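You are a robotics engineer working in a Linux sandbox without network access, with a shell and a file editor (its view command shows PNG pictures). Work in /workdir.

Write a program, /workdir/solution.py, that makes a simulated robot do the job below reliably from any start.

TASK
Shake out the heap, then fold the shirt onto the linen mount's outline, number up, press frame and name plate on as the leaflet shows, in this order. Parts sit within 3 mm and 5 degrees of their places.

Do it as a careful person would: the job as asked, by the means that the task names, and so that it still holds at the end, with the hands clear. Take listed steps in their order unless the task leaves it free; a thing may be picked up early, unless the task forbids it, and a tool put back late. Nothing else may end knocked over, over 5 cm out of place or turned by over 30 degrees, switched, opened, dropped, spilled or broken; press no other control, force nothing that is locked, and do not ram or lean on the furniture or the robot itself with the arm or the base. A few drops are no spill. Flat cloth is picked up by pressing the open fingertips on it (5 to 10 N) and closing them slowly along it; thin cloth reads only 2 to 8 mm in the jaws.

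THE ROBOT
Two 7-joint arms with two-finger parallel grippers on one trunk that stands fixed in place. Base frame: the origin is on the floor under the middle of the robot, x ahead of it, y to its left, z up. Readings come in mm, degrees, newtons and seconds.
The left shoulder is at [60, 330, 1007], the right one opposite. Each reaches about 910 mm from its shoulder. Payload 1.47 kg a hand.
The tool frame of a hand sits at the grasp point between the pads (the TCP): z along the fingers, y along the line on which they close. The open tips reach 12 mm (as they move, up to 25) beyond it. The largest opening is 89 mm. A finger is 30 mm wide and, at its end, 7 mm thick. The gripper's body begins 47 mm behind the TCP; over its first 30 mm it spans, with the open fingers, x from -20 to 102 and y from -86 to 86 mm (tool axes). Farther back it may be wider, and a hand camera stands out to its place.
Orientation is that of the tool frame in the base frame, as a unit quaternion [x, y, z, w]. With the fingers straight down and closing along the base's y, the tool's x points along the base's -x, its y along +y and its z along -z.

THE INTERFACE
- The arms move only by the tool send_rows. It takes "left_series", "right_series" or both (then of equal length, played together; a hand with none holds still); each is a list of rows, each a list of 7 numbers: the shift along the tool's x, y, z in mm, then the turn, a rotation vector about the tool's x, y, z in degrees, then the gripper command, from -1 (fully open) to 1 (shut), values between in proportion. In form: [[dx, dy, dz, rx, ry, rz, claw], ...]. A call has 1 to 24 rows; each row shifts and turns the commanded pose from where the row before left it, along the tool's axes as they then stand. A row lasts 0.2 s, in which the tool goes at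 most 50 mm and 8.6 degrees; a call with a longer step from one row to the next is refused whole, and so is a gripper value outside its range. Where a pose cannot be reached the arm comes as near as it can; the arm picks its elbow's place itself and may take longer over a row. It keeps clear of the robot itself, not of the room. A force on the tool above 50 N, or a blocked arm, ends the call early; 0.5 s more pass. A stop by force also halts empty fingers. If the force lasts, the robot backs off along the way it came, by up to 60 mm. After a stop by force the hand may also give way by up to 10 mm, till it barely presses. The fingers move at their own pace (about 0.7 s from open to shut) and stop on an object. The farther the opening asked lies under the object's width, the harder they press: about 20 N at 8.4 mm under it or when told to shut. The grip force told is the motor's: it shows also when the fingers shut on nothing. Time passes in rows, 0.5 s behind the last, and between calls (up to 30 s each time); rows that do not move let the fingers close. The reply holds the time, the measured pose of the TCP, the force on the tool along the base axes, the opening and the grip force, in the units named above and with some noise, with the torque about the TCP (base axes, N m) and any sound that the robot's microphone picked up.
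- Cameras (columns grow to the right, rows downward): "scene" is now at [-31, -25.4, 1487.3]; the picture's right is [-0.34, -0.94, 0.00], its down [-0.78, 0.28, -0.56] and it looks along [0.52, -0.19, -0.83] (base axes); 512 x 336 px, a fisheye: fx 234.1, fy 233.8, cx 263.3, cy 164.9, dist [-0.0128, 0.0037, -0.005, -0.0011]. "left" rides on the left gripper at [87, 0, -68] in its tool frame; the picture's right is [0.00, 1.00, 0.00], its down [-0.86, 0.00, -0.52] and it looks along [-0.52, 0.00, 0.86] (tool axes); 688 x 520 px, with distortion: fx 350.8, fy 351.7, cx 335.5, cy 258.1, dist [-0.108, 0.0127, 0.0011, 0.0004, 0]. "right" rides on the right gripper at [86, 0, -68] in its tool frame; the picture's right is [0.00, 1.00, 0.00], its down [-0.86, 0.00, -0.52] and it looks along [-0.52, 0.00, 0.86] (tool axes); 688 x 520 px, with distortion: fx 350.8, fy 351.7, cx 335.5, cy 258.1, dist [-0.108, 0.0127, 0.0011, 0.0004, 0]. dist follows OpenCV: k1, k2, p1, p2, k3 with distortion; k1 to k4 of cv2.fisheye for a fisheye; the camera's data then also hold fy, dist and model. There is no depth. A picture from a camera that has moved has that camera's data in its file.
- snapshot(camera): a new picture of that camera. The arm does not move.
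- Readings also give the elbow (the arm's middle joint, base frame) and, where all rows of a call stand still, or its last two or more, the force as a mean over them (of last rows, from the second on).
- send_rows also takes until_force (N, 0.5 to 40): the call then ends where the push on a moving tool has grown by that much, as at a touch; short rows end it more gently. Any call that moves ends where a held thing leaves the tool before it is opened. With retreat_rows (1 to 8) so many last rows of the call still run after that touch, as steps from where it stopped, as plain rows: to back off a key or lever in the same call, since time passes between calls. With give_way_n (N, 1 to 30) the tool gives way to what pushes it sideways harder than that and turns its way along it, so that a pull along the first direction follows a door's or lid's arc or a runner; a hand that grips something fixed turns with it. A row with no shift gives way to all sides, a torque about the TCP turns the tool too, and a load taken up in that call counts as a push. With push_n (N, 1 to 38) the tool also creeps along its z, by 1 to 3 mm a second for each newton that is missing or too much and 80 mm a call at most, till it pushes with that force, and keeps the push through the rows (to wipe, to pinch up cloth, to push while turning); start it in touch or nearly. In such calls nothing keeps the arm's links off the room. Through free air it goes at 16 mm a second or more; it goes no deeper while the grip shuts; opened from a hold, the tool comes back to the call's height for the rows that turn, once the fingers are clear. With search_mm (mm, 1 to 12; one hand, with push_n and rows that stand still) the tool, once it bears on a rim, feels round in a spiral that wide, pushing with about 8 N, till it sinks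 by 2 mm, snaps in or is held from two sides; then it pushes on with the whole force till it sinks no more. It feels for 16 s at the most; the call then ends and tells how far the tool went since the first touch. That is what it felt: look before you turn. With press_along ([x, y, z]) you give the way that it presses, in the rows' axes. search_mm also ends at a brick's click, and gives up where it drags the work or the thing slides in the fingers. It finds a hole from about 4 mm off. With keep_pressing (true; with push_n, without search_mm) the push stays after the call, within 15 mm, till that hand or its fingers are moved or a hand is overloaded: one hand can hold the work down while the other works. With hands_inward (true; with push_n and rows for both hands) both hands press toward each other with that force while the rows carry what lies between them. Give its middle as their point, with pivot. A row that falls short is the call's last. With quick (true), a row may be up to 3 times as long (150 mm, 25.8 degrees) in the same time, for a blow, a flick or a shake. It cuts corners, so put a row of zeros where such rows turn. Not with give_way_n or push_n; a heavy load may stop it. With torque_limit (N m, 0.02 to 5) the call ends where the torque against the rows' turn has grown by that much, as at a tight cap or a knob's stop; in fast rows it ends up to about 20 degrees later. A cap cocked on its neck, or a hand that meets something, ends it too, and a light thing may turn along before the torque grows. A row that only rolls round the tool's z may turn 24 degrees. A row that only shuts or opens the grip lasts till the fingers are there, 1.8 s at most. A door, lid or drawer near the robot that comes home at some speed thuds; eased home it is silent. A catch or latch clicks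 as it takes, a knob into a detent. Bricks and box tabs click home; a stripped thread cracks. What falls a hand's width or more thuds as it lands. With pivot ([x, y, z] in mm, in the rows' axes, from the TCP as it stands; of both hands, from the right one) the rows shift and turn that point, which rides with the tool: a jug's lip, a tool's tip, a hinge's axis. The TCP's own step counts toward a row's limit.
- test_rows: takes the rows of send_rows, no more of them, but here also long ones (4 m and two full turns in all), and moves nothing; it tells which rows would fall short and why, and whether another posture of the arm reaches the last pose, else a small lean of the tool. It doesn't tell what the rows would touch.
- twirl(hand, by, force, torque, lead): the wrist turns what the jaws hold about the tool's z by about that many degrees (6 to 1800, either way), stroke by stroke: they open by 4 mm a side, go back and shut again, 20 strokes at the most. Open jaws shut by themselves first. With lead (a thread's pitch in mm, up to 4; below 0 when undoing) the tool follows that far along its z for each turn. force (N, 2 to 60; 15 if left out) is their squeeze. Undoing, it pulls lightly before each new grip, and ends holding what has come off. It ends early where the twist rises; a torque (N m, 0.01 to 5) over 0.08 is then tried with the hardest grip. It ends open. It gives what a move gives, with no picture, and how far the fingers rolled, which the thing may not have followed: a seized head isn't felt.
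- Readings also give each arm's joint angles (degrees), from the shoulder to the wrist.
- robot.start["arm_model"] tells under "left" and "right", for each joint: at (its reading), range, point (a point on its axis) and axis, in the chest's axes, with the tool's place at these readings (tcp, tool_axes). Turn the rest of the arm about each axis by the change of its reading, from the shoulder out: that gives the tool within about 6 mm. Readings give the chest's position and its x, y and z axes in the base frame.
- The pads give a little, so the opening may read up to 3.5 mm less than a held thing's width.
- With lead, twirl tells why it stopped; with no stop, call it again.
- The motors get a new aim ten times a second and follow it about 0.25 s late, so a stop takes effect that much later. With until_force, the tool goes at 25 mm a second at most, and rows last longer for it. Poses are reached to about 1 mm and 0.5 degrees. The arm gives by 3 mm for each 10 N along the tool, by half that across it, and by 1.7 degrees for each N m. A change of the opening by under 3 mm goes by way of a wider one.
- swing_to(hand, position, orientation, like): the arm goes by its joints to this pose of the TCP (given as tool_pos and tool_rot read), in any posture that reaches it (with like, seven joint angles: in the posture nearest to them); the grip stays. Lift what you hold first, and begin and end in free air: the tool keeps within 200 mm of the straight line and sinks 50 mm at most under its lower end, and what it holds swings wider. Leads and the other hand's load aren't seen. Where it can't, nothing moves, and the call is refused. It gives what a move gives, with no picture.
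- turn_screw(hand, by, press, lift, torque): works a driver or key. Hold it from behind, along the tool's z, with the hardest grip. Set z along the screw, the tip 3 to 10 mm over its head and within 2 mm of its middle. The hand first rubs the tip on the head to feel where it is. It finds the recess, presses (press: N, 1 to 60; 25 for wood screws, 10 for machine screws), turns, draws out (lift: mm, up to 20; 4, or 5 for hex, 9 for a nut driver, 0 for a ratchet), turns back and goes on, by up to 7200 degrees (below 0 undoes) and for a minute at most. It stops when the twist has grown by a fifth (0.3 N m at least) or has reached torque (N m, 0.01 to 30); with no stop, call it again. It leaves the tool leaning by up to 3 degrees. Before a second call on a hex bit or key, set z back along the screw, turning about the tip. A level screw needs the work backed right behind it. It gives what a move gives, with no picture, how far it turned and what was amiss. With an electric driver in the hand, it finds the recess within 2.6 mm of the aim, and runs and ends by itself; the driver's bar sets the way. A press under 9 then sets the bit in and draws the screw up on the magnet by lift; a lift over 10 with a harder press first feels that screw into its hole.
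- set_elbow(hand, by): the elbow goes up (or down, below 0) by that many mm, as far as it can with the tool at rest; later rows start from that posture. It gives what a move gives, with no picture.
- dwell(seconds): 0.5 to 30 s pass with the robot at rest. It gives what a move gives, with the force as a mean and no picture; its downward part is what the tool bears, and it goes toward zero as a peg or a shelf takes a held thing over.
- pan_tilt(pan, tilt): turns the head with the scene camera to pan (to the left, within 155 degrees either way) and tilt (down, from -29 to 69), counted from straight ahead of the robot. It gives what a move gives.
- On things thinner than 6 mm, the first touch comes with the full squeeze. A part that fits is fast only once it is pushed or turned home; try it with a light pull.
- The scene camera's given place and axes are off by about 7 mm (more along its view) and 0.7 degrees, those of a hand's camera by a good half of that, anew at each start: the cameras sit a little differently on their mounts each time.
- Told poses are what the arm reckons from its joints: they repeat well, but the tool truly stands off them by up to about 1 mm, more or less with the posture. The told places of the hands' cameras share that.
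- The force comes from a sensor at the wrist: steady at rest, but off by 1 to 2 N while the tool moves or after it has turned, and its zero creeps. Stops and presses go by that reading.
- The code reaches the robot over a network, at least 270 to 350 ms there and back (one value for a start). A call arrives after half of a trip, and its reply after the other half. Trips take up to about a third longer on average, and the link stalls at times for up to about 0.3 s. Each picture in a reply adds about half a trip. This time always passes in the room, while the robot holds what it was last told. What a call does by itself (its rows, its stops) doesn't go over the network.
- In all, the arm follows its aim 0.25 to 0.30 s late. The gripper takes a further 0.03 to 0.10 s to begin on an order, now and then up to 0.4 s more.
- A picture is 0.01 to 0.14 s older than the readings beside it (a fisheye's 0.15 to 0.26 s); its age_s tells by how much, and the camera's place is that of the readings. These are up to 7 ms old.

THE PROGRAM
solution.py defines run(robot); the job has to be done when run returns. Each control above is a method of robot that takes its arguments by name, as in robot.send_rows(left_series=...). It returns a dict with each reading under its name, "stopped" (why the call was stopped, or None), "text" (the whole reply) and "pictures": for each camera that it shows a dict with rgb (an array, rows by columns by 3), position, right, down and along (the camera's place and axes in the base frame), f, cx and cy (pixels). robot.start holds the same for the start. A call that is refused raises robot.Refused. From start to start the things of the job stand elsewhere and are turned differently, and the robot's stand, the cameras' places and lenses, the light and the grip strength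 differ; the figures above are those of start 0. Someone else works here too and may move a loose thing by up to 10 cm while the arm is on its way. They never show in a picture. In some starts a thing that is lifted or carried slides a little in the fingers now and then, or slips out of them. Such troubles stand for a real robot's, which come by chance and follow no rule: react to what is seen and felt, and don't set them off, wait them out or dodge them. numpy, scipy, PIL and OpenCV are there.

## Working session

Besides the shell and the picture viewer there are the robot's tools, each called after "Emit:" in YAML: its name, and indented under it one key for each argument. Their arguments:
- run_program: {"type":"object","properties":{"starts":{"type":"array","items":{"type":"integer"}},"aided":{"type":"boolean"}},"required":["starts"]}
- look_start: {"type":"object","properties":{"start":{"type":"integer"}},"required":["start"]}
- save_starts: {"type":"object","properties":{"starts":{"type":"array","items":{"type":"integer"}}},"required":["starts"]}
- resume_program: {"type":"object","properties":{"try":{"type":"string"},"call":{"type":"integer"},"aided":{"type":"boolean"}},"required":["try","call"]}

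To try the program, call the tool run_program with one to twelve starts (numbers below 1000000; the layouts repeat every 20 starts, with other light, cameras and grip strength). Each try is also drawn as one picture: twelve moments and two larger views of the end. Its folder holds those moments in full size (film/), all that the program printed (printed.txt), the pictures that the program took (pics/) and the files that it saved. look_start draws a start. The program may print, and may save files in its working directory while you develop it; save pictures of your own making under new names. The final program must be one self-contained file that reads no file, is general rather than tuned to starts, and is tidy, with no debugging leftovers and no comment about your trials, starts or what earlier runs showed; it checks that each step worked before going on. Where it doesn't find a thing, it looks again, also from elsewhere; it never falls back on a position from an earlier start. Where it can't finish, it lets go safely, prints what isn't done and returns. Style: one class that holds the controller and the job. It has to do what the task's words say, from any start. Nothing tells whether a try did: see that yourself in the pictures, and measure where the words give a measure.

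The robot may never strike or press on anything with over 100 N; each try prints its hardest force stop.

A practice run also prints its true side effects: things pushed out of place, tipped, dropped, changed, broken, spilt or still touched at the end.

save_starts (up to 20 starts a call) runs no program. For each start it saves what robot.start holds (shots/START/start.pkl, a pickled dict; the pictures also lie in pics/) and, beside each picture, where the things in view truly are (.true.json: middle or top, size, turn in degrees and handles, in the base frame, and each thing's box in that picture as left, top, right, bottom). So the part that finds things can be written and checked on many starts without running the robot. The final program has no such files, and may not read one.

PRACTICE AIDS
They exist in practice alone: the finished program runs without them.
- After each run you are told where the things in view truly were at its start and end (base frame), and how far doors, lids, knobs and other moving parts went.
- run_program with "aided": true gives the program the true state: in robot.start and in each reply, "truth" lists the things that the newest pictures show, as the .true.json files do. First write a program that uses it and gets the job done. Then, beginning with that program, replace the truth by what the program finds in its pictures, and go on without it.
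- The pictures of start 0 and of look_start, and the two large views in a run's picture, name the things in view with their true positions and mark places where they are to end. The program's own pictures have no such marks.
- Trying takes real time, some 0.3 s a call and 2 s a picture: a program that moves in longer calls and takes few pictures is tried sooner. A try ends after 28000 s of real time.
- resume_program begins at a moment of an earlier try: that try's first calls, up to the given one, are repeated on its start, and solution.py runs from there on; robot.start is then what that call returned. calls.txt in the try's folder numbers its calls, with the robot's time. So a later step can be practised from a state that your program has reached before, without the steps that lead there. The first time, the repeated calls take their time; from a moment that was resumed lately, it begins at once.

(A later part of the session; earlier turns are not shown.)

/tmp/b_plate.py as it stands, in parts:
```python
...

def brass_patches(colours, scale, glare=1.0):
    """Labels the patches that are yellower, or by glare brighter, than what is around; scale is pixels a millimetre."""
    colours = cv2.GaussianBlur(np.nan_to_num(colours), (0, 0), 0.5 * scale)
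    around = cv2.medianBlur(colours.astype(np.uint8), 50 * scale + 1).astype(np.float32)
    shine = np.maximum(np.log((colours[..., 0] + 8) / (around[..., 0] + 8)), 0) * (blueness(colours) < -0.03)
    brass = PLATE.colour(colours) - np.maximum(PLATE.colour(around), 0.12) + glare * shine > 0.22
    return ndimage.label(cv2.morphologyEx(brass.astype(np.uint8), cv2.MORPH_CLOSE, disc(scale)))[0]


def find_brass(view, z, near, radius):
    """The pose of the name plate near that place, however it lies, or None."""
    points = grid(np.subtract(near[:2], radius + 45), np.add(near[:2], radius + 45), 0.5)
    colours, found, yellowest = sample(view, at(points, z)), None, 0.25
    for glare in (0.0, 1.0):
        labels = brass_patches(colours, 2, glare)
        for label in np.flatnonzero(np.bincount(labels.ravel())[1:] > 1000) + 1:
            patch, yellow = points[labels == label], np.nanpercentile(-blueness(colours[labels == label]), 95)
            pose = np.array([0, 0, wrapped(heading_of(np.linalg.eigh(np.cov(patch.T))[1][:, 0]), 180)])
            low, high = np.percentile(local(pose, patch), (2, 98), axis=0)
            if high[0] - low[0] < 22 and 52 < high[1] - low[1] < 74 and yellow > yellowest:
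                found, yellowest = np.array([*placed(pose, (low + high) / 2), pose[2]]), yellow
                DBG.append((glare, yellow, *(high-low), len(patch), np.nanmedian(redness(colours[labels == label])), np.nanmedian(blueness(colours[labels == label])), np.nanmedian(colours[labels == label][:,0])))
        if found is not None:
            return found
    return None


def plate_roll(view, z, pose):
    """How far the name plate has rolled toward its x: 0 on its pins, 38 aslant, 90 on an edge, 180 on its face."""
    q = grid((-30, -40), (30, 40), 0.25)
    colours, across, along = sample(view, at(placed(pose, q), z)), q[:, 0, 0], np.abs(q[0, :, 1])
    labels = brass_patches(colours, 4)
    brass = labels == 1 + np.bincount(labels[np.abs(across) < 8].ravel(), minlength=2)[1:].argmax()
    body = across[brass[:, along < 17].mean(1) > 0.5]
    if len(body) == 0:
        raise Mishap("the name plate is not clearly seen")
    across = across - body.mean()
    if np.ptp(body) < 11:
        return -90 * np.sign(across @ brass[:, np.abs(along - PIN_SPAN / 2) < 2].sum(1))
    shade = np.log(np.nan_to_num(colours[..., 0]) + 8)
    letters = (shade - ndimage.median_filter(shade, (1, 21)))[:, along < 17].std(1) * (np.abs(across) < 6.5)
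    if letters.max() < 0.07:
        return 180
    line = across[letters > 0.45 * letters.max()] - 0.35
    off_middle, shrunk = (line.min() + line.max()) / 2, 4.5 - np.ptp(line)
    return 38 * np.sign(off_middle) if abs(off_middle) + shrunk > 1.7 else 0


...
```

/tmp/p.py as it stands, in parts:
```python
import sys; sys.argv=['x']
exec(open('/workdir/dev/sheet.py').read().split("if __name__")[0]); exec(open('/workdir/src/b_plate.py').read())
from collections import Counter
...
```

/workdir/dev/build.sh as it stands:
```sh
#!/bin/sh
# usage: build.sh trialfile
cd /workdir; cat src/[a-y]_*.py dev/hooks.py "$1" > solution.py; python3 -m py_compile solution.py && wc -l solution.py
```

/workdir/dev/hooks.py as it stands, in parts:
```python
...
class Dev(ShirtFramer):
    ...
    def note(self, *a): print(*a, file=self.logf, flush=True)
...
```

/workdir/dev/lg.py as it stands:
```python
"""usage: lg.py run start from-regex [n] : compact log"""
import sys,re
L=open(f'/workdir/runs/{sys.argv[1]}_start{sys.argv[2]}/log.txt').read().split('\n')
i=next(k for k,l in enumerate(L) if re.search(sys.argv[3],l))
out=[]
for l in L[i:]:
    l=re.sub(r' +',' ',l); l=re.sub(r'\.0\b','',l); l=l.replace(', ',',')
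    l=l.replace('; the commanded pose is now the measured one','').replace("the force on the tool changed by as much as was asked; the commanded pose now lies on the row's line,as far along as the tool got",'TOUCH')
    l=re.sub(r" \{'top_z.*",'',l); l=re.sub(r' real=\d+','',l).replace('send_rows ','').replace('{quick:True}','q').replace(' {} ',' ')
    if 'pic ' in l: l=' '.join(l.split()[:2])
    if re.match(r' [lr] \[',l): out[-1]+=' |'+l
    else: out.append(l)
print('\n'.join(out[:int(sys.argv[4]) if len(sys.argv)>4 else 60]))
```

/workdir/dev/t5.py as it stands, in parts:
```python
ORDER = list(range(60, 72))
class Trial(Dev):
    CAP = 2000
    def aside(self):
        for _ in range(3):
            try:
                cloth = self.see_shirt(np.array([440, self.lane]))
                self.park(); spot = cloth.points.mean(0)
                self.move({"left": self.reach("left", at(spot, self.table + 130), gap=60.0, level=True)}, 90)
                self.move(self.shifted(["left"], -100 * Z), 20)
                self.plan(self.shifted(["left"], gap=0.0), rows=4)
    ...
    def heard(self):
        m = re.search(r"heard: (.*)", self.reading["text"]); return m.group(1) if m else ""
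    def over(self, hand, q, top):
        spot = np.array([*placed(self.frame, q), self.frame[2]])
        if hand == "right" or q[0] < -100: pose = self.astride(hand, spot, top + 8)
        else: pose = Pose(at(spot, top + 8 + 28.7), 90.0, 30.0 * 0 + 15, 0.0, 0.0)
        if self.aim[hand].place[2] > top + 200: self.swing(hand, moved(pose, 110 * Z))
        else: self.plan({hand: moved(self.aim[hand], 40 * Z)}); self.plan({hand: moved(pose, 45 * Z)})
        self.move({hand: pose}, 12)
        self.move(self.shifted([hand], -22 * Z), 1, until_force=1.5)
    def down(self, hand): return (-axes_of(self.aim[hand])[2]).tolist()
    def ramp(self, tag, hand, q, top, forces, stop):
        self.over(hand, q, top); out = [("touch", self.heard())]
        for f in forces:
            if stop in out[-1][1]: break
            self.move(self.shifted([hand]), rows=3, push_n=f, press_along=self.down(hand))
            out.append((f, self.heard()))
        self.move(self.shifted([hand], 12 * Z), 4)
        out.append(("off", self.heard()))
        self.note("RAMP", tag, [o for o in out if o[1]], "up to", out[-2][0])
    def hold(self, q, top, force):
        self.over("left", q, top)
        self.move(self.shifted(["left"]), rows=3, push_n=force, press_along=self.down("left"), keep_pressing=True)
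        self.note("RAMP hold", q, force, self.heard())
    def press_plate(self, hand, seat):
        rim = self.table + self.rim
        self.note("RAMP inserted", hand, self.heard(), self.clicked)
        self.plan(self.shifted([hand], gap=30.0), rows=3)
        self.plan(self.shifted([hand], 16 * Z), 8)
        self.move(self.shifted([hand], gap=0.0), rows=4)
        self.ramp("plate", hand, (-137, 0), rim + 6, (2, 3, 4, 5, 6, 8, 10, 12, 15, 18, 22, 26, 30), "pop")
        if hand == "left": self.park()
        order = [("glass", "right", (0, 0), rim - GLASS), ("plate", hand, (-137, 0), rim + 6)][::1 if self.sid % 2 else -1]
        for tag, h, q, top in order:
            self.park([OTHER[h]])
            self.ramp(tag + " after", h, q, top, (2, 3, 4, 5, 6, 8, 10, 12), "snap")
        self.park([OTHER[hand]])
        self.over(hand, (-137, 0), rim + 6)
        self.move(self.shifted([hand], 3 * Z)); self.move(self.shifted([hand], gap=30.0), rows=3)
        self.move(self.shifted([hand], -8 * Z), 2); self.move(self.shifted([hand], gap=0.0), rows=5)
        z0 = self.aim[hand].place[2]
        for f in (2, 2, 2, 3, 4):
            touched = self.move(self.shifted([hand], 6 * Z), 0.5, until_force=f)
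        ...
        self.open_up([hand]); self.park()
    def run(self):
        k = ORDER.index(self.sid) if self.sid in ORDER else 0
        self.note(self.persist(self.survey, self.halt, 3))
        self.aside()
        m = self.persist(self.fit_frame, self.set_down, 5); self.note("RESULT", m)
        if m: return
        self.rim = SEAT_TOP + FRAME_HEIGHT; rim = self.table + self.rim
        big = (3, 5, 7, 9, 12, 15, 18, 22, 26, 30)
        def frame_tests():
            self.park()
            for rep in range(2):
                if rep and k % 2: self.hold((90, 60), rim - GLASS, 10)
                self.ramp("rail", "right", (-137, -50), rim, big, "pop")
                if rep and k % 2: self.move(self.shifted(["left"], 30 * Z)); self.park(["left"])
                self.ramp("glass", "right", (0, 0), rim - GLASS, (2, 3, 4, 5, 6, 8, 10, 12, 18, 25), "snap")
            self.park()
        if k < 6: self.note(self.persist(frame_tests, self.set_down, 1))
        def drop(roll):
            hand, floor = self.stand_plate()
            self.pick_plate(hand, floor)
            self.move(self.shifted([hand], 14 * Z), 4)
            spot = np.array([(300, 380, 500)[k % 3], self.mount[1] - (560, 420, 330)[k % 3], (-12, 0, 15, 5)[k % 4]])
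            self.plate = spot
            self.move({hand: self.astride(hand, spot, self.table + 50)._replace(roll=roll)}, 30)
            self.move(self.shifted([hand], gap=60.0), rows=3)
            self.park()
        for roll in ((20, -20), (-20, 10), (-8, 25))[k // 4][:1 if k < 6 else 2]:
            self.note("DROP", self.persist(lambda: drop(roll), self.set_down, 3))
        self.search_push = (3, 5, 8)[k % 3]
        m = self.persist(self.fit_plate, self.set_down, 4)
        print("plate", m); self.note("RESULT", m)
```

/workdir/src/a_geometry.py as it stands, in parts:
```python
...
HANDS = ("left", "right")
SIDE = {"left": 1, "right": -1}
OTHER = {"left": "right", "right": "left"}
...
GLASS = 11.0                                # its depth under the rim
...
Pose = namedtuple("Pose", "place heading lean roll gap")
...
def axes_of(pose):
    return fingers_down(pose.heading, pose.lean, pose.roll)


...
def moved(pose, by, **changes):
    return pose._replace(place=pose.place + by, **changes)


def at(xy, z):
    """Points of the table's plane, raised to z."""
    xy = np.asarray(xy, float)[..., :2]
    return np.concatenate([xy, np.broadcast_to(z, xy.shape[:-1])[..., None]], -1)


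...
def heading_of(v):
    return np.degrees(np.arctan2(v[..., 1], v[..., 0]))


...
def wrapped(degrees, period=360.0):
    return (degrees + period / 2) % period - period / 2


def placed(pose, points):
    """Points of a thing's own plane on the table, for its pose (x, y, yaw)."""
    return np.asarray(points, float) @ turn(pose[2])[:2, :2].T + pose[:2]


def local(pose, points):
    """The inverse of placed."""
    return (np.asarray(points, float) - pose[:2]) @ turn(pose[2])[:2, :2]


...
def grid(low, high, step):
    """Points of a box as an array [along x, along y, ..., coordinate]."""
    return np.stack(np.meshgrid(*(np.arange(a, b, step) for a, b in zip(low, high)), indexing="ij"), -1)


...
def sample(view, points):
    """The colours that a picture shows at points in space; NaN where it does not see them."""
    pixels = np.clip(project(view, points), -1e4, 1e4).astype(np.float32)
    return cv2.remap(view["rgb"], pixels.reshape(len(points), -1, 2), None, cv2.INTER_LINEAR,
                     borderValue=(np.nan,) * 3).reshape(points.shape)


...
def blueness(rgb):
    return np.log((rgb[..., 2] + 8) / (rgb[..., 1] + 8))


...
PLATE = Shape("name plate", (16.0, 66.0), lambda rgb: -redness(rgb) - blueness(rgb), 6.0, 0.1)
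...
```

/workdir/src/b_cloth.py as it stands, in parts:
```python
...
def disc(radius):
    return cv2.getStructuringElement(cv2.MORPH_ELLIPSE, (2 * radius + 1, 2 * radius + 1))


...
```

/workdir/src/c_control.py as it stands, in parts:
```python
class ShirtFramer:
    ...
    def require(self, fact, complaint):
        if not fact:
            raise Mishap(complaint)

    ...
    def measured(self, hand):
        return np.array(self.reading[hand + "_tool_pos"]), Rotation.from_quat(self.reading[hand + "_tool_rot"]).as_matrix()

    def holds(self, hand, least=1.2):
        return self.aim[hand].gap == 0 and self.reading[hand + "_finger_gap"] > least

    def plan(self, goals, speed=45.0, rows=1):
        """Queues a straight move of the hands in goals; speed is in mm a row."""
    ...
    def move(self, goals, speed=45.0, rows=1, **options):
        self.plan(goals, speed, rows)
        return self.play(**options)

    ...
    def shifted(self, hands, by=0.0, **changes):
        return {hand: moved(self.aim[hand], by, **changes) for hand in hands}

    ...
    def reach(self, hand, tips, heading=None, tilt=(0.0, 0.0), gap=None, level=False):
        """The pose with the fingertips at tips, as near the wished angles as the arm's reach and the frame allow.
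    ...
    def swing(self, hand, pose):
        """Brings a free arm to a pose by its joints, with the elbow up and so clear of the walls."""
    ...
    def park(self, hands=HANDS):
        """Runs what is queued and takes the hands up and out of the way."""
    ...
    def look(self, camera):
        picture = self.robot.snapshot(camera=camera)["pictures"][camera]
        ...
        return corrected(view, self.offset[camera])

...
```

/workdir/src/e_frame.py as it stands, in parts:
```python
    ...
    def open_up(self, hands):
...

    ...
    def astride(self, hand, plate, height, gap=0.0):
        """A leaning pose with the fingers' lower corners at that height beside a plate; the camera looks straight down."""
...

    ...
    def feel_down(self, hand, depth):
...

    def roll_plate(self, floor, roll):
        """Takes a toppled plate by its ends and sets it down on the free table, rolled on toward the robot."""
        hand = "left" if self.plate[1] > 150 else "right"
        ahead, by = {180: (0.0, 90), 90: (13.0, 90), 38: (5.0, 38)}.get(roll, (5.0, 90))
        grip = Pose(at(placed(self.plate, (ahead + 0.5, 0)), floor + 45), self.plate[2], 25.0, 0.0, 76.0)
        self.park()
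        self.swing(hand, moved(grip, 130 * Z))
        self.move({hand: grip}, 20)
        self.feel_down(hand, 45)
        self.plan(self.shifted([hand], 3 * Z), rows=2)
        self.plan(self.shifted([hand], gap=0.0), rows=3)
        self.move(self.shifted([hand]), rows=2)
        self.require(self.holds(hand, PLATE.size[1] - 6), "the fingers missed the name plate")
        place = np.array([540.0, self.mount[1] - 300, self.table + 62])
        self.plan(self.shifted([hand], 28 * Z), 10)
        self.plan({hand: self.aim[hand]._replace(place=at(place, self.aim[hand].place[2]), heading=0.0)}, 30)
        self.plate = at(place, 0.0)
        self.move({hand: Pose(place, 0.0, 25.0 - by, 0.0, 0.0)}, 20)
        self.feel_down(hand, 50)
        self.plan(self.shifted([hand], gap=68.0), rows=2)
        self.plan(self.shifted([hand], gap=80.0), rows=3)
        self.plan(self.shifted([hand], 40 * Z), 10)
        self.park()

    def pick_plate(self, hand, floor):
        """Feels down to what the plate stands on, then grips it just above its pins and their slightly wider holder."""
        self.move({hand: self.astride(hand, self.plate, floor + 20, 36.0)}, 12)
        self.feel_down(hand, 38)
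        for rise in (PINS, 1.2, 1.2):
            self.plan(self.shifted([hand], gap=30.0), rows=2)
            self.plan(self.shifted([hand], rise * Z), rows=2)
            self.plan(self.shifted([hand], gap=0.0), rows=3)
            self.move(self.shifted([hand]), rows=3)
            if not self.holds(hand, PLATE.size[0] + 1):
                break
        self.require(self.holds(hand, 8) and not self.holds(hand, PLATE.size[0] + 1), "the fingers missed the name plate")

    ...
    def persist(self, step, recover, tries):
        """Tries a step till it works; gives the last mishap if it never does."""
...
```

```bash
cd /workdir; cat > /tmp/edit.py <<'EOF'
s=open('src/b_plate.py').read()
old=s[s.index('def brass_patches'):s.index('def plate_roll')]
new='''def brass_patches(colours, scale, glare=1.0):
    """Labels the patches that are yellower, or by glare brighter, than what is around; scale is pixels a millimetre."""
    colours = cv2.GaussianBlur(np.nan_to_num(colours), (0, 0), 0.5 * scale)
    around = cv2.medianBlur(colours.astype(np.uint8), 50 * scale + 1).astype(np.float32)
    shine = np.maximum(np.log((colours[..., 0] + 8) / (around[..., 0] + 8)), 0) * (blueness(colours) < -0.03)
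    brass = PLATE.colour(colours) - np.maximum(PLATE.colour(around), 0.12) + glare * shine > 0.22
    return ndimage.label(cv2.morphologyEx(brass.astype(np.uint8), cv2.MORPH_CLOSE, disc(scale)))[0]


def find_brass(view, z, near, radius):
    """The pose of the name plate near that place, however it lies, or None."""
    points = grid(np.subtract(near[:2], radius + 45), np.add(near[:2], radius + 45), 0.5)
    colours, found, best = sample(view, at(points, z)), None, 0.75
    for glare in (1.0, 0.0):
        labels = brass_patches(colours, 2, glare)
        for label in np.flatnonzero(np.bincount(labels.ravel())[1:] > 1000) + 1:
            patch, shades = points[labels == label], colours[labels == label]
            golden = np.nanpercentile(-blueness(shades), 95) + np.nanmedian(shades[:, 0]) / 500
            pose = np.array([0, 0, wrapped(heading_of(np.linalg.eigh(np.cov(patch.T))[1][:, 0]), 180)])
            low, high = np.percentile(local(pose, patch), (2, 98), axis=0)
            if high[0] - low[0] < 22 and 52 < high[1] - low[1] < 74 and golden > best:
                found, best = np.array([*placed(pose, (low + high) / 2), pose[2]]), golden
        if found is not None:
            break
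    return found


'''
open('src/b_plate.py','w').write(s.replace(old,new))

s=open('src/e_frame.py').read()
old=s[s.index('    def roll_plate'):s.index('    def pick_plate')]
new='''    def roll_plate(self, floor, roll):
        """Takes a toppled plate by its ends and sets it down on the free table, rolled on toward its pins."""
        hand = "left" if self.plate[1] > 150 else "right"
        first, last = {180: (25.0, -65.0), 90: (25.0, -65.0), 38: (25.0, -13.0), -38: (-20.0, 22.0), -90: (-20.0, 45.0)}[roll]
        if first < 0 and self.plate[0] < 360:
            first = last = 25.0
        ahead = 19.5 * np.sin(np.radians(first)) - {180: 8.0, 90: -5.5}.get(roll, 1.0) * np.cos(np.radians(first))
        grip = Pose(at(placed(self.plate, (ahead, 0)), floor + 45), self.plate[2], first, 0.0, 76.0)
        self.park()
        self.swing(hand, moved(grip, 130 * Z))
        self.move({hand: grip}, 20)
        self.feel_down(hand, 45)
        self.plan(self.shifted([hand], 3 * Z), rows=2)
        self.plan(self.shifted([hand], gap=0.0), rows=3)
        self.move(self.shifted([hand]), rows=2)
        self.require(self.holds(hand, PLATE.size[1] - 6), "the fingers missed the name plate")
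        place = np.array([(500.0 if last < -30 else 440.0), self.mount[1] - 270, self.table + 62])
        self.plan(self.shifted([hand], 28 * Z), 10)
        self.plan({hand: self.aim[hand]._replace(place=at(place, self.aim[hand].place[2]), heading=0.0)}, 30)
        self.plate = at(place, 0.0)
        self.move({hand: Pose(place, 0.0, last, 0.0, 0.0)}, 20)
        self.feel_down(hand, 50)
        self.plan(self.shifted([hand], gap=68.0), rows=2)
        self.plan(self.shifted([hand], gap=80.0), rows=3)
        self.plan(self.shifted([hand], 40 * Z), 10)
        self.park()

'''
open('src/e_frame.py','w').write(s.replace(old,new))
EOF
python3 /tmp/edit.py; python3 /tmp/p.py; cat dev/kin.py; grep -h "roll_plate(" runs/015*/log.txt | sort | uniq -c
```

```text
Counter({(False, np.False_, True): 175, (False, np.True_, np.True_): 80, (True, np.True_, np.True_): 68}) 0.15856003761291504
import numpy as np, pickle
from scipy.spatial.transform import Rotation as Rot
class Kin:
    def __init__(self, start, h):
        m = start["arm_model"][h]
        self.c = np.array(start["chest position"]); A = np.array(start["chest axes"]).T
        self.at = np.array(m["at"]); self.rng = np.array(m["range"])
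        self.pt = np.array(m["point"]) @ A.T + self.c; self.ax = np.array(m["axis"]) @ A.T
        self.ax /= np.linalg.norm(self.ax, axis=1)[:, None]
        self.tcp = A @ m["tcp"] + self.c; self.R = A @ np.array(m["tool_axes"]).T
    def fk(self, q, full=False):
        Rs = Rot.from_rotvec(self.ax * np.radians(q - self.at)[:, None]).as_matrix()
        R, t = np.eye(3), np.zeros(3); P, A = [], []
        for i in range(7):
            P.append(R @ self.pt[i] + t); A.append(R @ self.ax[i])
            t = t + R @ (self.pt[i] - Rs[i] @ self.pt[i]); R = R @ Rs[i]
        p, Q = R @ self.tcp + t, R @ self.R
        return (p, Q, np.array(P), np.array(A)) if full else (p, Q)
    def ik(self, p, Q, q0, iters=60, rest=None):
        q = np.array(q0, float)
        for k in range(iters):
            a, B, P, A = self.fk(q, True)
            e = np.r_[(p - a) / 300, Rot.from_matrix(Q @ B.T).as_rotvec()]
            if np.abs(e).max() < 1e-3 and k > 3: break
            J = np.vstack([np.cross(A, a - P).T / 300, A.T])
            Ji = J.T @ np.linalg.inv(J @ J.T + 2e-3 * np.eye(6))
            dq = Ji @ e
            if rest is not None and k < iters - 15:
                dq += (np.eye(7) - Ji @ J) @ np.radians(rest - q) * 0.1
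            dq *= min(1, 0.3 / max(np.abs(dq).max(), 1e-9))
            q = np.clip(q + np.degrees(dq), self.rng[:, 0] + 1, self.rng[:, 1] - 1)
        a, B = self.fk(q)
        return q, np.linalg.norm(p - a), np.degrees(Rot.from_matrix(Q @ B.T).magnitude())
      2    > roll_plate(751.0,-38.0) 
      2    > roll_plate(751.0,180) 
      2    > roll_plate(751.0,90.0) 
      2   > roll_plate(751.0,-38.0) 
      2   > roll_plate(751.0,-90.0) 
      1   > roll_plate(751.0,180) 
      1   > roll_plate(751.0,38.0) 
      1   > roll_plate(751.0,90.0) 
```

```bash
cd /workdir; sed -i 's/place = np.array(\[(500.0 if last < -30 else 440.0), self.mount\[1\] - 270, self.table + 62\])/place = np.array([440.0, self.mount[1] - 255, self.table + 62])/' src/e_frame.py; for f in runs/01[234]_start*/log.txt; do if grep -q "pop" $f; then echo == $f; grep -B3 "heard" $f | grep -E "snap|pop|#[0-9]+ " | grep -B1 -E "snap|pop" | sed -e 's/  */ /g' -e 's/real=[0-9]*//' | cut -c1-210 | grep -v '^--'; fi; done | head -120
```

```text
== runs/013_start0/log.txt
 #108 send_rows 11 {until_force:6} t=323.0 
 TEXT heard: snap | stopped in row 11 (right hand): the force on the tool changed by as much as was asked; the commanded pose now lies on the row's line, as far along as the tool got
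 #138 send_rows 9 {until_force:15} t=406.1 
 TEXT heard: snap, pop | stopped in row 8 (left hand): the force on the tool changed by as much as was asked; the commanded pose now lies on the row's line, as far along as the tool got
== runs/013_start1/log.txt
 #72 send_rows 5 {push_n:12} t=181.9 
 TEXT heard: snap
 #102 send_rows 9 {until_force:15} t=267.0 
 TEXT heard: snap, pop | stopped in row 8 (left hand): the force on the tool changed by as much as was asked; the commanded pose now lies on the row's line, as far along as the tool got
== runs/013_start11/log.txt
 #47 send_rows 11 {until_force:6} t=113.0 
 TEXT heard: snap | stopped in row 11 (left hand): the force on the tool changed by as much as was asked; the commanded pose now lies on the row's line, as far along as the tool got
 #77 send_rows 9 {until_force:15} t=194.1 
 TEXT heard: snap, pop | stopped in row 9 (left hand): the force on the tool changed by as much as was asked; the commanded pose now lies on the row's line, as far along as the tool got
== runs/013_start19/log.txt
 #48 send_rows 11 {until_force:6} t=118.5 
 TEXT heard: snap | stopped in row 11 (left hand): the force on the tool changed by as much as was asked; the commanded pose now lies on the row's line, as far along as the tool got
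 #67 send_rows 3 {push_n:12,search_mm:5,press_along:(-0.5,0.0,0.9)} t=174.7 
 TEXT the right tool went since the first touch: [-3.9, -1.8, -5.8] | heard: pop | stopped in row 3 (right hand): it sank and bears again, or is held from two sides; the commanded pose is now the measured one
 #69 send_rows 9 {until_force:15} t=181.2 
 TEXT heard: snap
== runs/013_start9/log.txt
 #83 send_rows 5 {push_n:12} t=264.1 
 TEXT heard: snap
 #113 send_rows 9 {until_force:15} t=349.7 
 TEXT heard: snap, pop | stopped in row 9 (left hand): the force on the tool changed by as much as was asked; the commanded pose now lies on the row's line, as far along as the tool got
== runs/014_start40/log.txt
 #205 send_rows 11 {until_force:6} t=560.2 
 TEXT heard: snap | stopped in row 11 (left hand): the force on the tool changed by as much as was asked; the commanded pose now lies on the row's line, as far along as the tool got
 #230 send_rows 3 {push_n:12,search_mm:5,press_along:(-0.5,-0.0,0.9)} t=618.9 
 TEXT the right tool went since the first touch: [-0.5, 0.8, -0.4] | heard: pop | stopped in row 3 (right hand): it sank and bears again, or is held from two sides; the commanded pose is now the measured one
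 #253 send_rows 13 {until_force:2.5} t=668.1 
 TEXT heard: snap | stopped in row 13 (left hand): the force on the tool changed by as much as was asked; the commanded pose now lies on the row's line, as far along as the tool got
 #260 send_rows 3 {push_n:12,search_mm:5,press_along:(-0.5,0.0,0.9)} t=682.2 
 TEXT the left tool went since the first touch: [-0.9, 0.5, -3.7] | heard: snap | stopped in row 3 (left hand): it sank and bears again, or is held from two sides; the commanded pose is now the measured one
== runs/014_start41/log.txt
 #168 send_rows 5 {push_n:12} t=463.2 
 TEXT heard: snap
 #193 send_rows 3 {push_n:12,search_mm:5,press_along:(-0.5,-0.0,0.9)} t=527.5 
 TEXT the right tool went since the first touch: [-4.2, 1.3, -5.8] | heard: snap, pop | stopped in row 3 (right hand): it sank and bears again, or is held from two sides; the commanded pose is now the measured 
```

```bash
cd /workdir; for s in 41 42 56; do echo == $s; python3 dev/lg.py 014 $s "> seat_plate" 40 | cut -c1-330 | grep -v "swing_to"; done; python3 dev/lg.py 013 19 "> seat_plate" 24 | cut -c1-330;  python3 dev/lg.py 013 9 "> seat_plate" 24 | cut -c1-330
```

```text
== 41
 > seat_plate(right,[242.9,245.7,1]) 
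 #190 6 t=516.1 | r [240,245,877] h91 l-30 r0 e[-3,-0.8,-1.9] F[0.3,-0.1,-0.6] g15.9/28 q[58,18,14,121,23,14,-41] el[122,-203,1269]
 > see_plate(right,856,20) 
pic p191_see_plate_r
 true glazed box frame [381,249,796] 0 0 [760,832]
 true name plate [240,244,847] 1 1 [841,852]
 true linen mount [381,249,759] 0 0 [752,767]
 < see_plate = [239.6,244.8,1.3]
 #192 5 t=519.1 | r [246,247,869] h91 l-30 r0 e[-0.6,0.5,-0.6] F[-0.2,0,-0.6] g15.9/28 q[58,20,15,120,24,13,-42] el[128,-198,1265]
 #193 3 {push_n:12,search_mm:5,press_along:(-0.5,-0,0.9)} t=527.5 | r [243,249,862] h91 l-30 r0 e[-3.1,1.9,-6.9] F[0,-0.3,0] g15.9/27 q[58,21,15,121,22,11,-41] el[128,-194,1263]
 TEXT the right tool went since the first touch: [-4.2,1.3,-5.8] | heard: snap,pop | stopped in row 3 (right hand): it sank and bears again,or is held from two sides
 #194 9 t=532 | r [243,248,878] h91 l-30 r1 e[0,-0.1,0.2] F[0,-0.1,-0.1] g0/21 q[58,19,15,121,22,13,-40] el[124,-202,1268]
 #195 5 t=533.9 | r [242,248,924] h91 l-30 r1 e[-0.6,-0.1,0.2] F[-0.2,-0.2,-0.1] g59.9/0 q[59,14,13,119,19,20,-36] el[111,-221,1279]
 > see_plate(right,838,20) 
pic p196_see_plate_r
 true glazed box frame [380,249,796] 0 0 [760,832]
 true name plate [243,248,832] 0 0 [827,838]
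 true linen mount [380,249,759] 0 0 [752,767]
 < see_plate = [242.4,248.9,0.5]
 > open_up((right)) 
 #197 5 t=537 | r [243,248,969] h91 l-30 r1 e[-0.1,-1,-0.7] F[0,-0.1,0] g44.8/0 q[59,10,13,117,17,26,-33] el[102,-240,1288]
 #199 2 t=541.4 | r [401,-454,1120] h-90 l0 r0 e[1.3,0.8,-0.3] F[-0.7,-0.2,-0.8] g88.8/0 q[-21,-21,1,113,0,88,70] el[7,-309,1299]
RESULT None

== 42
 > seat_plate(right,[244.6,259.8,0.6]) 
 #204 6 t=526.7 | r [244,261,879] h91 l-30 r0 e[-0.4,1,0.3] F[-0.1,0.1,-0.5] g16/24 q[58,21,15,118,18,15,-36] el[129,-195,1263]
 > see_plate(right,856,20) 
pic p205_see_plate_r
 true glazed box frame [381,261,796] 0 0 [760,832]
 true name plate [245,263,850] 1 0 [845,856]
 true linen mount [381,261,759] 0 0 [752,767]
 < see_plate = [243.6,262.3,1.3]
 #206 4 t=529.3 | r [245,257,869] h90 l-30 r0 e[-0.3,-0.4,-0.6] F[0,0.2,-0.4] g16/24 q[57,22,16,119,19,13,-37] el[133,-193,1261]
 #207 3 {push_n:12,search_mm:5,press_along:(-0.5,0,0.9)} t=534.8 | r [243,259,860] h90 l-30 r0 e[-3.1,1.4,-8.7] F[1.1,0.5,-0.3] g16/26 q[57,22,16,119,18,10,-36] el[133,-188,1258]
 TEXT the right tool went since the first touch: [-2.7,-0.1,-5.6] | heard: snap | stopped in row 3 (right hand): it sank and bears again,or is held from two sides
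 #208 9 t=538.2 | r [243,258,876] h90 l-31 r0 e[0.2,-0.2,0] F[0,0,-0.3] g0/23 q[58,20,16,119,18,12,-35] el[129,-196,1264]
 #209 5 t=540 | r [242,259,921] h90 l-31 r0 e[-0.3,0.2,-0.3] F[-0.2,0.1,-0.2] g60/0 q[58,16,14,118,16,18,-32] el[116,-215,1276]
 > see_plate(right,838,20) 
pic p210_see_plate_r
 true glazed box frame [380,261,796] 0 0 [760,832]
 true name plate [243,261,832] 0 0 [827,838]
 true linen mount [380,261,759] 0 0 [752,767]
 < see_plate = [242.2,259.4,0.2]
 > open_up((right)) 
 #211 5 t=543.3 | r [243,259,970] h90 l-31 r0 e[0.4,-0.1,0.2] F[0.1,0.2,-0.2] g44.8/0 q[58,11,14,114,14,26,-30] el[106,-232,1284]
 #213 2 t=547.6 | r [400,-447,1121] h-90 l0 r0 e[-0.1,0.2,0.6] F[-0.4,0,-0.3] g88.9/0 q[-21,-22,2,114,0,88,71] el[2,-306,1298]
RESULT None

== 56
 > seat_plate(left,[242,347.3,0.4]) 
 #216 6 t=566.6 | l [243,347,878] h-90 l-30 r0 e[0.7,-0.6,-0.7] F[0.1,0.1,-0.4] g16/22 q[0,-53,-38,170,-2,69,-111] el[-151,361,1215]
 > see_plate(left,856,20) 
pic p217_see_plate_l
 true glazed box frame [380,349,796] 0 0 [760,832]
 true name plate [243,347,850] 0 1 [844,856]
 true linen mount [380,349,759] 0 0 [752,767]
 true box frame board [389,-320,748] -7 0 [740,757]
 < see_plate = [242.2,346.2,0.2]
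 #218 4 t=569.1 | l [242,348,869] h-89 l-30 r0 e[0,-0,0.2] F[-0.1,0.1,-0.5] g16/22 q[-1,-52,-40,171,-3,67,-112] el[-147,361,1219]
 #219 3 {push_n:12,search_mm:5,press_along:(-0.5,0,0.9)} t=571.9 | l [242,348,861] h-89 l-30 r0 e[0.2,-0,-8.4] F[0.2,-0.4,0.4] g16/23 q[-1,-51,-41,172,-4,65,-113] el[-144,361,1222]
 TEXT the left tool went since the first touch: [-0.2,0.1,-0.9] | heard: snap | stopped in row 3 (left hand): it sank and bears again,or is held from two sides
 #220 9 t=576.1 | l [242,348,877] h-89 l-30 r-0 e[-0.4,-0.2,-0.2] F[-0.2,0.1,0.1] g0/18 q[-1,-54,-39,171,-3,68,-111] el[-153,358,1213]
 #221 5 t=578 | l [242,348,922] h-89 l-30 r-0 e[0.4,0,0.2] F[-0.1,0,0] g60.4/0 q[0,-58,-35,165,0,77,-108] el[-166,359,1199]
 > see_plate(left,838,20) 
pic p222_see_plate_l
 true glazed box frame [380,349,796] 0 0 [760,832]
 true name plate [242,348,832] 1 0 [827,838]
 true linen mount [380,349,759] 0 0 [752,767]
 true box frame board [389,-320,748] -7 0 [740,757]
 < see_plate = [241.6,347.6,0.8]
 > open_up((left)) 
 #223 5 t=581 | l [242,348,970] h-89 l-30 r-0 e[0.4,-0.6,0.4] F[0.1,0,0.1] g44.8/0 q[1,-60,-31,159,3,85,-103] el[-171,360,1192]
 #225 2 t=586.6 | l [400,421,1120] h90 l0 r0 e[-0.1,-0.5,0.1] F[0.2,0.2,-0.1] g88.9/0 q[-18,-23,2,115,1,89,74] el[-4,308,1297]
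RESULT None

 > seat_plate(right,[244.5,149.8,-0.2]) 
 #60 6 t=152.3 | r [242,149,880] h90 l-30 r0 e[-3,-0.5,1] F[-0.1,-0.1,-0.4] g16/28 q[161,-86,-83,134,-95,65,28] el[353,-375,1035]
 > see_plate(right,858.5,20) 
pic p061_see_plate_r
 true glazed box frame [380,149,796] 0 0 [760,832]
 true name plate [241,150,850] 0 5 [841,858]
 true linen mount [380,149,759] 0 0 [752,767]
 < see_plate = [240.5,150.7,0.2]
 #62 5 t=155.2 | r [248,149,869] h89 l-30 r0 e[-0.1,0.5,2] F[-0.5,0.3,2.7] g16/28 q[161,-86,-85,133,-97,64,28] el[353,-378,1031]
 #63 3 {push_n:12,search_mm:5,press_along:(-0.5,0,0.9)} t=161.8 | r [254,148,862] h89 l-30 r0 e[5.4,-1.3,-4.7] F[0.3,0.5,1.4] g16/28 q[161,-85,-86,133,-97,63,28] el[352,-378,1038]
 TEXT the right tool went since the first touch: [5.8,-1.2,-5.6] | stopped in row 3 (right hand): it sank and bears again,or is held from two sides
 #64 5 t=163.7 | r [244,150,878] h90 l-30 r0 e[-0.4,0,-0.2] F[0.1,0.2,-0.6] g16/28 q[161,-84,-84,133,-95,64,28] el[352,-375,1044]
 > see_plate(right,858.5,20) 
pic p065_see_plate_r
 true glazed box frame [380,149,796] 0 0 [760,832]
 true name plate [244,151,849] 0 1 [843,855]
 true linen mount [380,149,759] 0 0 [752,767]
 < see_plate = [242.8,150,-0]
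 #66 5 t=166.7 | r [247,150,867] h90 l-30 r0 e[0.4,0.3,0.6] F[0.2,0.2,0.4] g16/28 q[161,-84,-85,133,-96,63,28] el[352,-374,1042]
 #67 3 {push_n:12,search_mm:5,press_along:(-0.5,0,0.9)} t=174.7 | r [243,148,861] h90 l-30 r0 e[-3.6,-1.9,-5.3] F[0.5,0.8,0.9] g16/28 q[160,-83,-87,134,-97,60,29] el[351,-378,1045]
 TEXT the right tool went since the first touch: [-3.9,-1.8,-5.8] | heard: pop | stopped in row 3 (right hand): it sank and bears again,or is held from two sides
 #68 9 t=178.5 | r [243,147,877] h90 l-30 r0 e[0.4,-0.3,-0.2] F[0,0.3,0.1] g0/23 q[160,-82,-84,134,-95,61,29] el[350,-379,1052]
 #69 9 {until_force:15} t=181.2 | r [242,148,867] h90 l-30 r0 e[-0.3,0.3,7.5] F[0,-2.8,11.8] g0/22 q[160,-82,-86,134,-96,60,29] el[351,-379,1050]
 TEXT heard: snap
 > seat_plate(right,[243.5,251.6,-0.5]) 
 #95 6 t=298.7 | r [296,233,879] h89 l-30 r0 e[52,-18.4,0.1] F[-0.1,-0.4,-0.5] g16.3/24 q[175,-80,-88,112,-91,59,21] el[352,-301,1058]
 TEXT right hand out of reach,approached as far as the arm can: row 1 (row 1: joint 1 at its end (1 is at the shoulder); short by 23 mm and 0 degrees)
 ! seat_plate: a place was out of reach
 ! fit_plate: a place was out of reach
 > set_down() 
 #96 22 {until_force:5} t=301 | r [295,233,856] h89 l-30 r-0 e[-0.1,-0.1,106.9] F[0.1,-0.1,-0.6] g16/24 q[175,-84,-90,113,-95,59,22] el[355,-302,1038]
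 TEXT stopped in row 6 (right hand): TOUCH
 > open_up((left,right)) 
 #97 7 t=304.2 | l [400,372,1120] h90 l-0 r0 e[0,0,-0.1] F[1.1,0.6,1] g45.6/0 q[-29,-27,16,116,7,89,75] el[-10,275,1291] | r [296,234,970] h89 l-30 r-0 e[0.3,0.9,0.4] F[-0.2,0,-0.3] g44.9/0 q[175,-71,-81,108,-78,63,18] el[338,-300,1110]
 > park() 
 #98 11 q t=308.1 | l [400,372,1120] h90 l0 r0 e[-0.1,-0.2,-0.2] F[0.9,0.5,0.8] g88.7/0 q[-29,-27,16,116,7,89,75] el[-9,276,1291] | r [400,-426,1125] h-90 l0 r0 e[-0.5,2.3,5.1] F[0.6,0.7,-0.3] g88.7/0 q[83,-63,-46,108,-46,116,124] el[70,-577,1172]
 > swing(right) 
 #99 swing_to 0 {hand:right,position:(400,-427.8,1120)} t=311.6
 > fit_plate() 
 > find_plate() 
 #100 5 q t=313.5 | l [261,193,1040] h107 l-18 r0 e[-0.2,0,-0.2] F[0.5,0.9,1.2] g88.7/0 q[-21,-53,43,133,17,98,114] el[-124,220,1214] | r [400,-428,1121] h-90 l0 r0 e[-0.3,0.2,0.8] F[0.3,0.3,-0.2] g88.7/0 q[4,-24,-15,114,-6,89,81] el[-12,-348,1295]
pic p101_find_plate_l
 true glazed box frame [380,250,796] 0 0 [760,832]
 true name plate [296,233,826] -1 0 [821,832]
 true linen mount [380,250,759] 0 0 [752,767]
 true box frame board [401,-339,748] -6 0 [740,757]
 < find_plate = 832
 > pick_plate(left,832) 
```

```bash
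cd /workdir; python3 - <<'EOF'
s=open('dev/t5.py').read()
s=s.replace("ORDER = list(range(60, 72))","ORDER = list(range(72, 84))").replace("CAP = 2000","CAP = 1700")
a=s.index("    def over(self"); b=s.index("    def run(self)")
new='''    def over(self, hand, q, top):
        spot = np.array([*placed(self.frame, q), self.frame[2]])
        if q[0] < -100: pose = self.astride(hand, spot, top + 8)
        else: pose = self.reach(hand, at(spot, top + 8), gap=0.0, tilt=(0, 15 * SIDE[hand]))
        if self.aim[hand].place[2] > top + 200: self.swing(hand, moved(pose, 110 * Z))
        else: self.plan({hand: moved(self.aim[hand], 20 * Z)}); self.plan({hand: moved(pose, 25 * Z)})
        self.move({hand: pose}, 12)
        self.move(self.shifted([hand], -22 * Z), 1, until_force=1.5)
    def down(self, hand): return (-axes_of(self.aim[hand])[2]).tolist()
    def ramp(self, tag, hand, forces, stop, up=12):
        out = [("touch", self.heard())]
        for f in forces:
            if stop in out[-1][1]: break
            self.move(self.shifted([hand]), rows=3, push_n=f, press_along=self.down(hand))
            out.append((f, self.heard()))
        if up: self.move(self.shifted([hand], up * Z), 4)
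        out.append(("off", self.heard()))
        self.note("RAMP", tag, [o for o in out if o[1]], "up to", out[-2][0])
    def press_plate(self, hand, seat):
        rim, other = self.table + self.rim, OTHER[hand]
        k = ORDER.index(self.sid) if self.sid in ORDER else 0
        self.note("RAMP inserted", hand, self.heard(), self.clicked)
        def glass(tag):
            self.over(other, (60, 40 * SIDE[other]), rim - GLASS)
            self.ramp("  glass " + tag, other, (3, 6, 12, 20), "snap", 30)
        def shut_on_top():
            self.plan(self.shifted([hand], gap=30.0), rows=3)
            self.plan(self.shifted([hand], 16 * Z), 8)
            self.move(self.shifted([hand], gap=0.0), rows=4)
        if self.clicked: glass("at first")
        for cycle in range(4):
            how = ("grip", "top", "fast", "hold")[(k + cycle) % 4]
            forces = (2, 3, 4, 5, 6, 8, 10, 12, 15, 18, 22, 26, 30)
            if how == "hold":
                self.over(other, (60, 40 * SIDE[other]), rim - GLASS)
                self.move(self.shifted([other]), rows=3, push_n=12, press_along=self.down(other), keep_pressing=True)
            if how == "grip":
                self.ramp("grip", hand, forces, "pop", 0); shut_on_top()
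            else:
                shut_on_top()
                if how == "top":
                    self.move(self.shifted([hand], -22 * Z), 1, until_force=1.5); self.ramp("top", hand, forces, "pop")
                else:
                    self.move(self.shifted([hand], -18 * Z), 2, until_force=15); self.note("RAMP", how, self.heard(), self.reading[hand + "_force"])
                    self.move(self.shifted([hand], 12 * Z))
            if how == "hold": self.move(self.shifted([other], 30 * Z), 8)
            glass("after press")
            self.over(hand, (-137, 0), rim + 6)
            self.ramp("  top again", hand, (3, 6, 10), "snap", 3)
            self.move(self.shifted([hand], gap=30.0), rows=3)
            self.move(self.shifted([hand], -8 * Z), 2); self.move(self.shifted([hand], gap=0.0), rows=5)
            z0 = self.aim[hand].place[2]; out = []
            self.over(other, (-60, 80 * SIDE[other]) if 0 else (60, 40 * SIDE[other]), rim - GLASS)
            self.move(self.shifted([other]), rows=3, push_n=15, press_along=self.down(other), keep_pressing=True)
            for step in range(8):
                self.move(self.shifted([hand], 0.6 * Z), rows=3, until_force=30)
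                self.aim[hand] = self.aim[hand]._replace(place=at(self.aim[hand].place, z0 + 0.6 * (step + 1)))
                out.append((round(self.measured(hand)[0][2] - z0, 1), self.reading[hand + "_force"][2], self.heard()))
                if "pop" in self.heard(): break
            self.note("RAMP   pull", out)
            self.look(hand)
            self.move(self.shifted([other], 30 * Z), 8)
            self.move(self.shifted([hand], (z0 + 1.5 - self.aim[hand].place[2]) * Z), 1, until_force=1.5)
            self.note("RAMP   back", self.heard())
            glass("after pull")
        self.open_up(HANDS); self.park()
'''
s=s[:a]+new+s[b:]
a=s.index("        big = (3,"); b=s.index("        def drop(roll)")
s=s[:a]+s[b:]
s=s.replace("for roll in ((20, -20), (-20, 10), (-8, 25))[k // 4][:1 if k < 6 else 2]:","for roll in ((), (20,), (-20,), (), (-8,), (25,))[k // 2]:")
s=s.replace("self.persist(self.fit_plate, self.set_down, 4)","self.persist(self.fit_plate, self.set_down, 3)")
open('dev/t5.py','w').write(s)
EOF
dev/build.sh dev/t5.py; cat dev/mock.py | head -70
```

```text
1512 solution.py
"""Crude stand-in for the robot: catches coding and sign errors. usage: mock.py start [init]"""
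import sys, os, json, pickle, time, numpy as np, cv2
from scipy.spatial.transform import Rotation as Rot
from scipy.sparse import csr_matrix
from scipy.sparse.csgraph import dijkstra
sys.path.insert(0, '/workdir'); sys.path.insert(0, '/workdir/dev')
import solution as S
from kin import Kin
H = S.HANDS
POLY = np.array([(0,-152),(255,-152),(245,-205),(325,-240),(385,-160),(405,-70),(392,0),(405,70),(385,160),(325,240),(245,205),(255,152),(0,152)], np.float32)
class Sheet:
    def __init__(s, pose):
        from scipy.spatial import Delaunay
        pts = [a + (b - a) * t for a, b in zip(POLY, np.roll(POLY, -1, 0)) for t in np.arange(0, 1, 1 / max(1, round(np.linalg.norm(b - a) / 24)))]
        pts += [(u, v) for i, u in enumerate(np.arange(20, 400, 21)) for v in np.arange(-240 + 12 * (i % 2), 241, 24) if cv2.pointPolygonTest(POLY, (float(u), float(v)), True) > 12]
        s.uv = np.array(pts, float); T = Delaunay(s.uv).simplices
        s.T = np.array([t for t in T if cv2.pointPolygonTest(POLY, tuple(map(float, s.uv[t].mean(0))), True) > 1])
        E = {tuple(sorted((t[i], t[(i + 1) % 3]))) for t in s.T for i in range(3)}; s.E = np.array(list(E))
        s.L = np.linalg.norm(s.uv[s.E[:, 0]] - s.uv[s.E[:, 1]], axis=1); n = len(s.uv)
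        s.D = np.linalg.norm(s.uv[:, None] - s.uv[None], axis=2)
        B = np.argwhere(np.triu((s.D > 35) & (s.D < 50))); s.E = np.vstack([s.E, B]); s.w = np.r_[np.ones(len(s.L)), np.full(len(B), 0.012)]
        s.L = s.D[s.E[:, 0], s.E[:, 1]]; m = len(s.E)
        s.A = csr_matrix((np.r_[np.ones(m), -np.ones(m)], (np.r_[s.E[:, 0], s.E[:, 1]], np.r_[np.arange(m), np.arange(m)])), (n, m))
        s.p = S.at(S.placed(np.array(pose), s.uv), 742.); s.v = np.zeros_like(s.p); s.held = {}; s.awake = 0; s.face = 1; s.layer = np.zeros(n)
        s.marks = [np.linalg.norm(s.uv - q, axis=1).argmin() for q in ((0,-152),(0,152),(325,-240),(325,240),(392,0))]
    def step(s, tips, ground, dt=0.01):
        old = s.p.copy(); s.v *= 0.95; s.v[:, 2] -= 9810 * dt; s.p = s.p + s.v * dt; g = np.minimum(ground(old[:, :2]) + 2, old[:, 2] + 1)
        for it in range(10):
            d = s.p[s.E[:, 1]] - s.p[s.E[:, 0]]; l = np.linalg.norm(d, axis=1) + 1e-9
            s.p += 0.28 * (s.A @ (d * (s.w * (1 - s.L / l))[:, None]))
            for h, (idx, off) in s.held.items():
                for i, o in zip(idx, off):
                    if i == idx[0]:
                        r = s.p - tips[h]; l = np.linalg.norm(r, axis=1) + 1e-9; s.p -= r * (np.maximum(l - s.D[i] - 10, 0) / l)[:, None]
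                s.p[idx] = tips[h] + off
            on = s.p[:, 2] < g; s.p[on, 2] = g[on]
        slip = s.p[on, :2] - old[on, :2]; l = np.linalg.norm(slip, axis=1, keepdims=True) + 1e-9
        s.p[on, :2] -= slip * np.minimum(1, 0.9 / l)
        s.v = (s.p - old) / dt; up = s.p[:, 2] > g + 8; s.clock = getattr(s, 'clock', 0) + dt; s.layer[up] = s.clock
class Robot:
    class Refused(Exception): pass
    def __init__(s, sid, init):
        s.start = pickle.load(open(f'/workdir/shots/{sid%20}/start.pkl', 'rb')); T = {t['name']: t for t in json.load(open(f'/workdir/shots/{sid%20}/pics/000_scene.true.json'))['things']}
        s.mount = np.array([*T['linen mount']['centre'][:2], 0.]); f = T['glazed box frame']; s.frame = np.array([*f['centre'][:2], f['yaw'] + 90])
        s.pose = {h: (np.array(s.start[h + '_tool_pos']), Rot.from_quat(s.start[h + '_tool_rot']).as_matrix()) for h in H}; s.gap = dict.fromkeys(H, 89.); s.t = 0
        s.scene = pickle.load(open('/workdir/runs/005_start0/p004_start_s.pkl', 'rb'))['pic']; s.kin = {h: Kin(s.start, h) for h in H}; s.q = {h: np.array([10, -20, 0, 110, 0, 90, 95.]) for h in H}
        y = s.mount[1] - 350; s.cloth = c = Sheet({'flat': (690, y, 180), 'up': (300, y, 0), 'down': (300, y, 0), 'heap': (250, y, 10)}[init])
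        if init in ('flat', 'down'): c.face = -1
        if init == 'heap':
            c.p[:, 2] += 200; c.held = {'left': ([150], np.zeros((1, 3)))}
            for k in range(300): c.step({'left': np.array([400, y, 1200 - 1.4 * k])}, s.ground)
            c.held = {}
            for k in range(50): c.step({}, s.ground)
    def ground(s, xy):
        return 740 + np.where(S.beyond(s.frame, S.FRAME.size, xy) < 0, 83, 18 * (S.beyond(s.mount, S.PAD.size, xy) < 0) + 9 * (S.beyond(s.mount, S.MOUNT.size, xy) < 0))
    def tips(s): return {h: p + 24.5 * R[:, 2] for h, (p, R) in s.pose.items()}
    def truth(s):
        m = s.cloth.p[s.cloth.marks].round().tolist(); return [dict(name='blue team shirt', own_corners=m[:4], neck=m[4])]
    def reply(s, stopped=None, text=''):
        r = dict(stopped=stopped, text='clock: 0' + text, clock=round(s.t, 1), truth=s.truth())
        for h in H:
            r.update({h + '_tool_pos': s.pose[h][0].tolist(), h + '_tool_rot': Rot.from_matrix(s.pose[h][1]).as_quat().tolist(), h + '_force': [0, 0, 0], h + '_finger_force': 20 * (s.gap[h] < 1), h + '_ft_torque': [0, 0, 0],
                      h + '_finger_gap': 5. if h in s.cloth.held else s.gap[h], h + '_joint angles': s.q[h].tolist(), h + '_elbow': [0, 0, 0]})
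        return r
    def swing_to(s, hand, position, orientation, like=None):
        s.pose[hand] = np.array(position), Rot.from_quat(orientation).as_matrix(); return s.reply()
    def pan_tilt(s, pan, tilt): return s.reply()
    def dwell(s, seconds): return s.reply()
    def settle(s, before, n=20):
        c = s.cloth; after = s.tips(); s.t += n * 0.01
```

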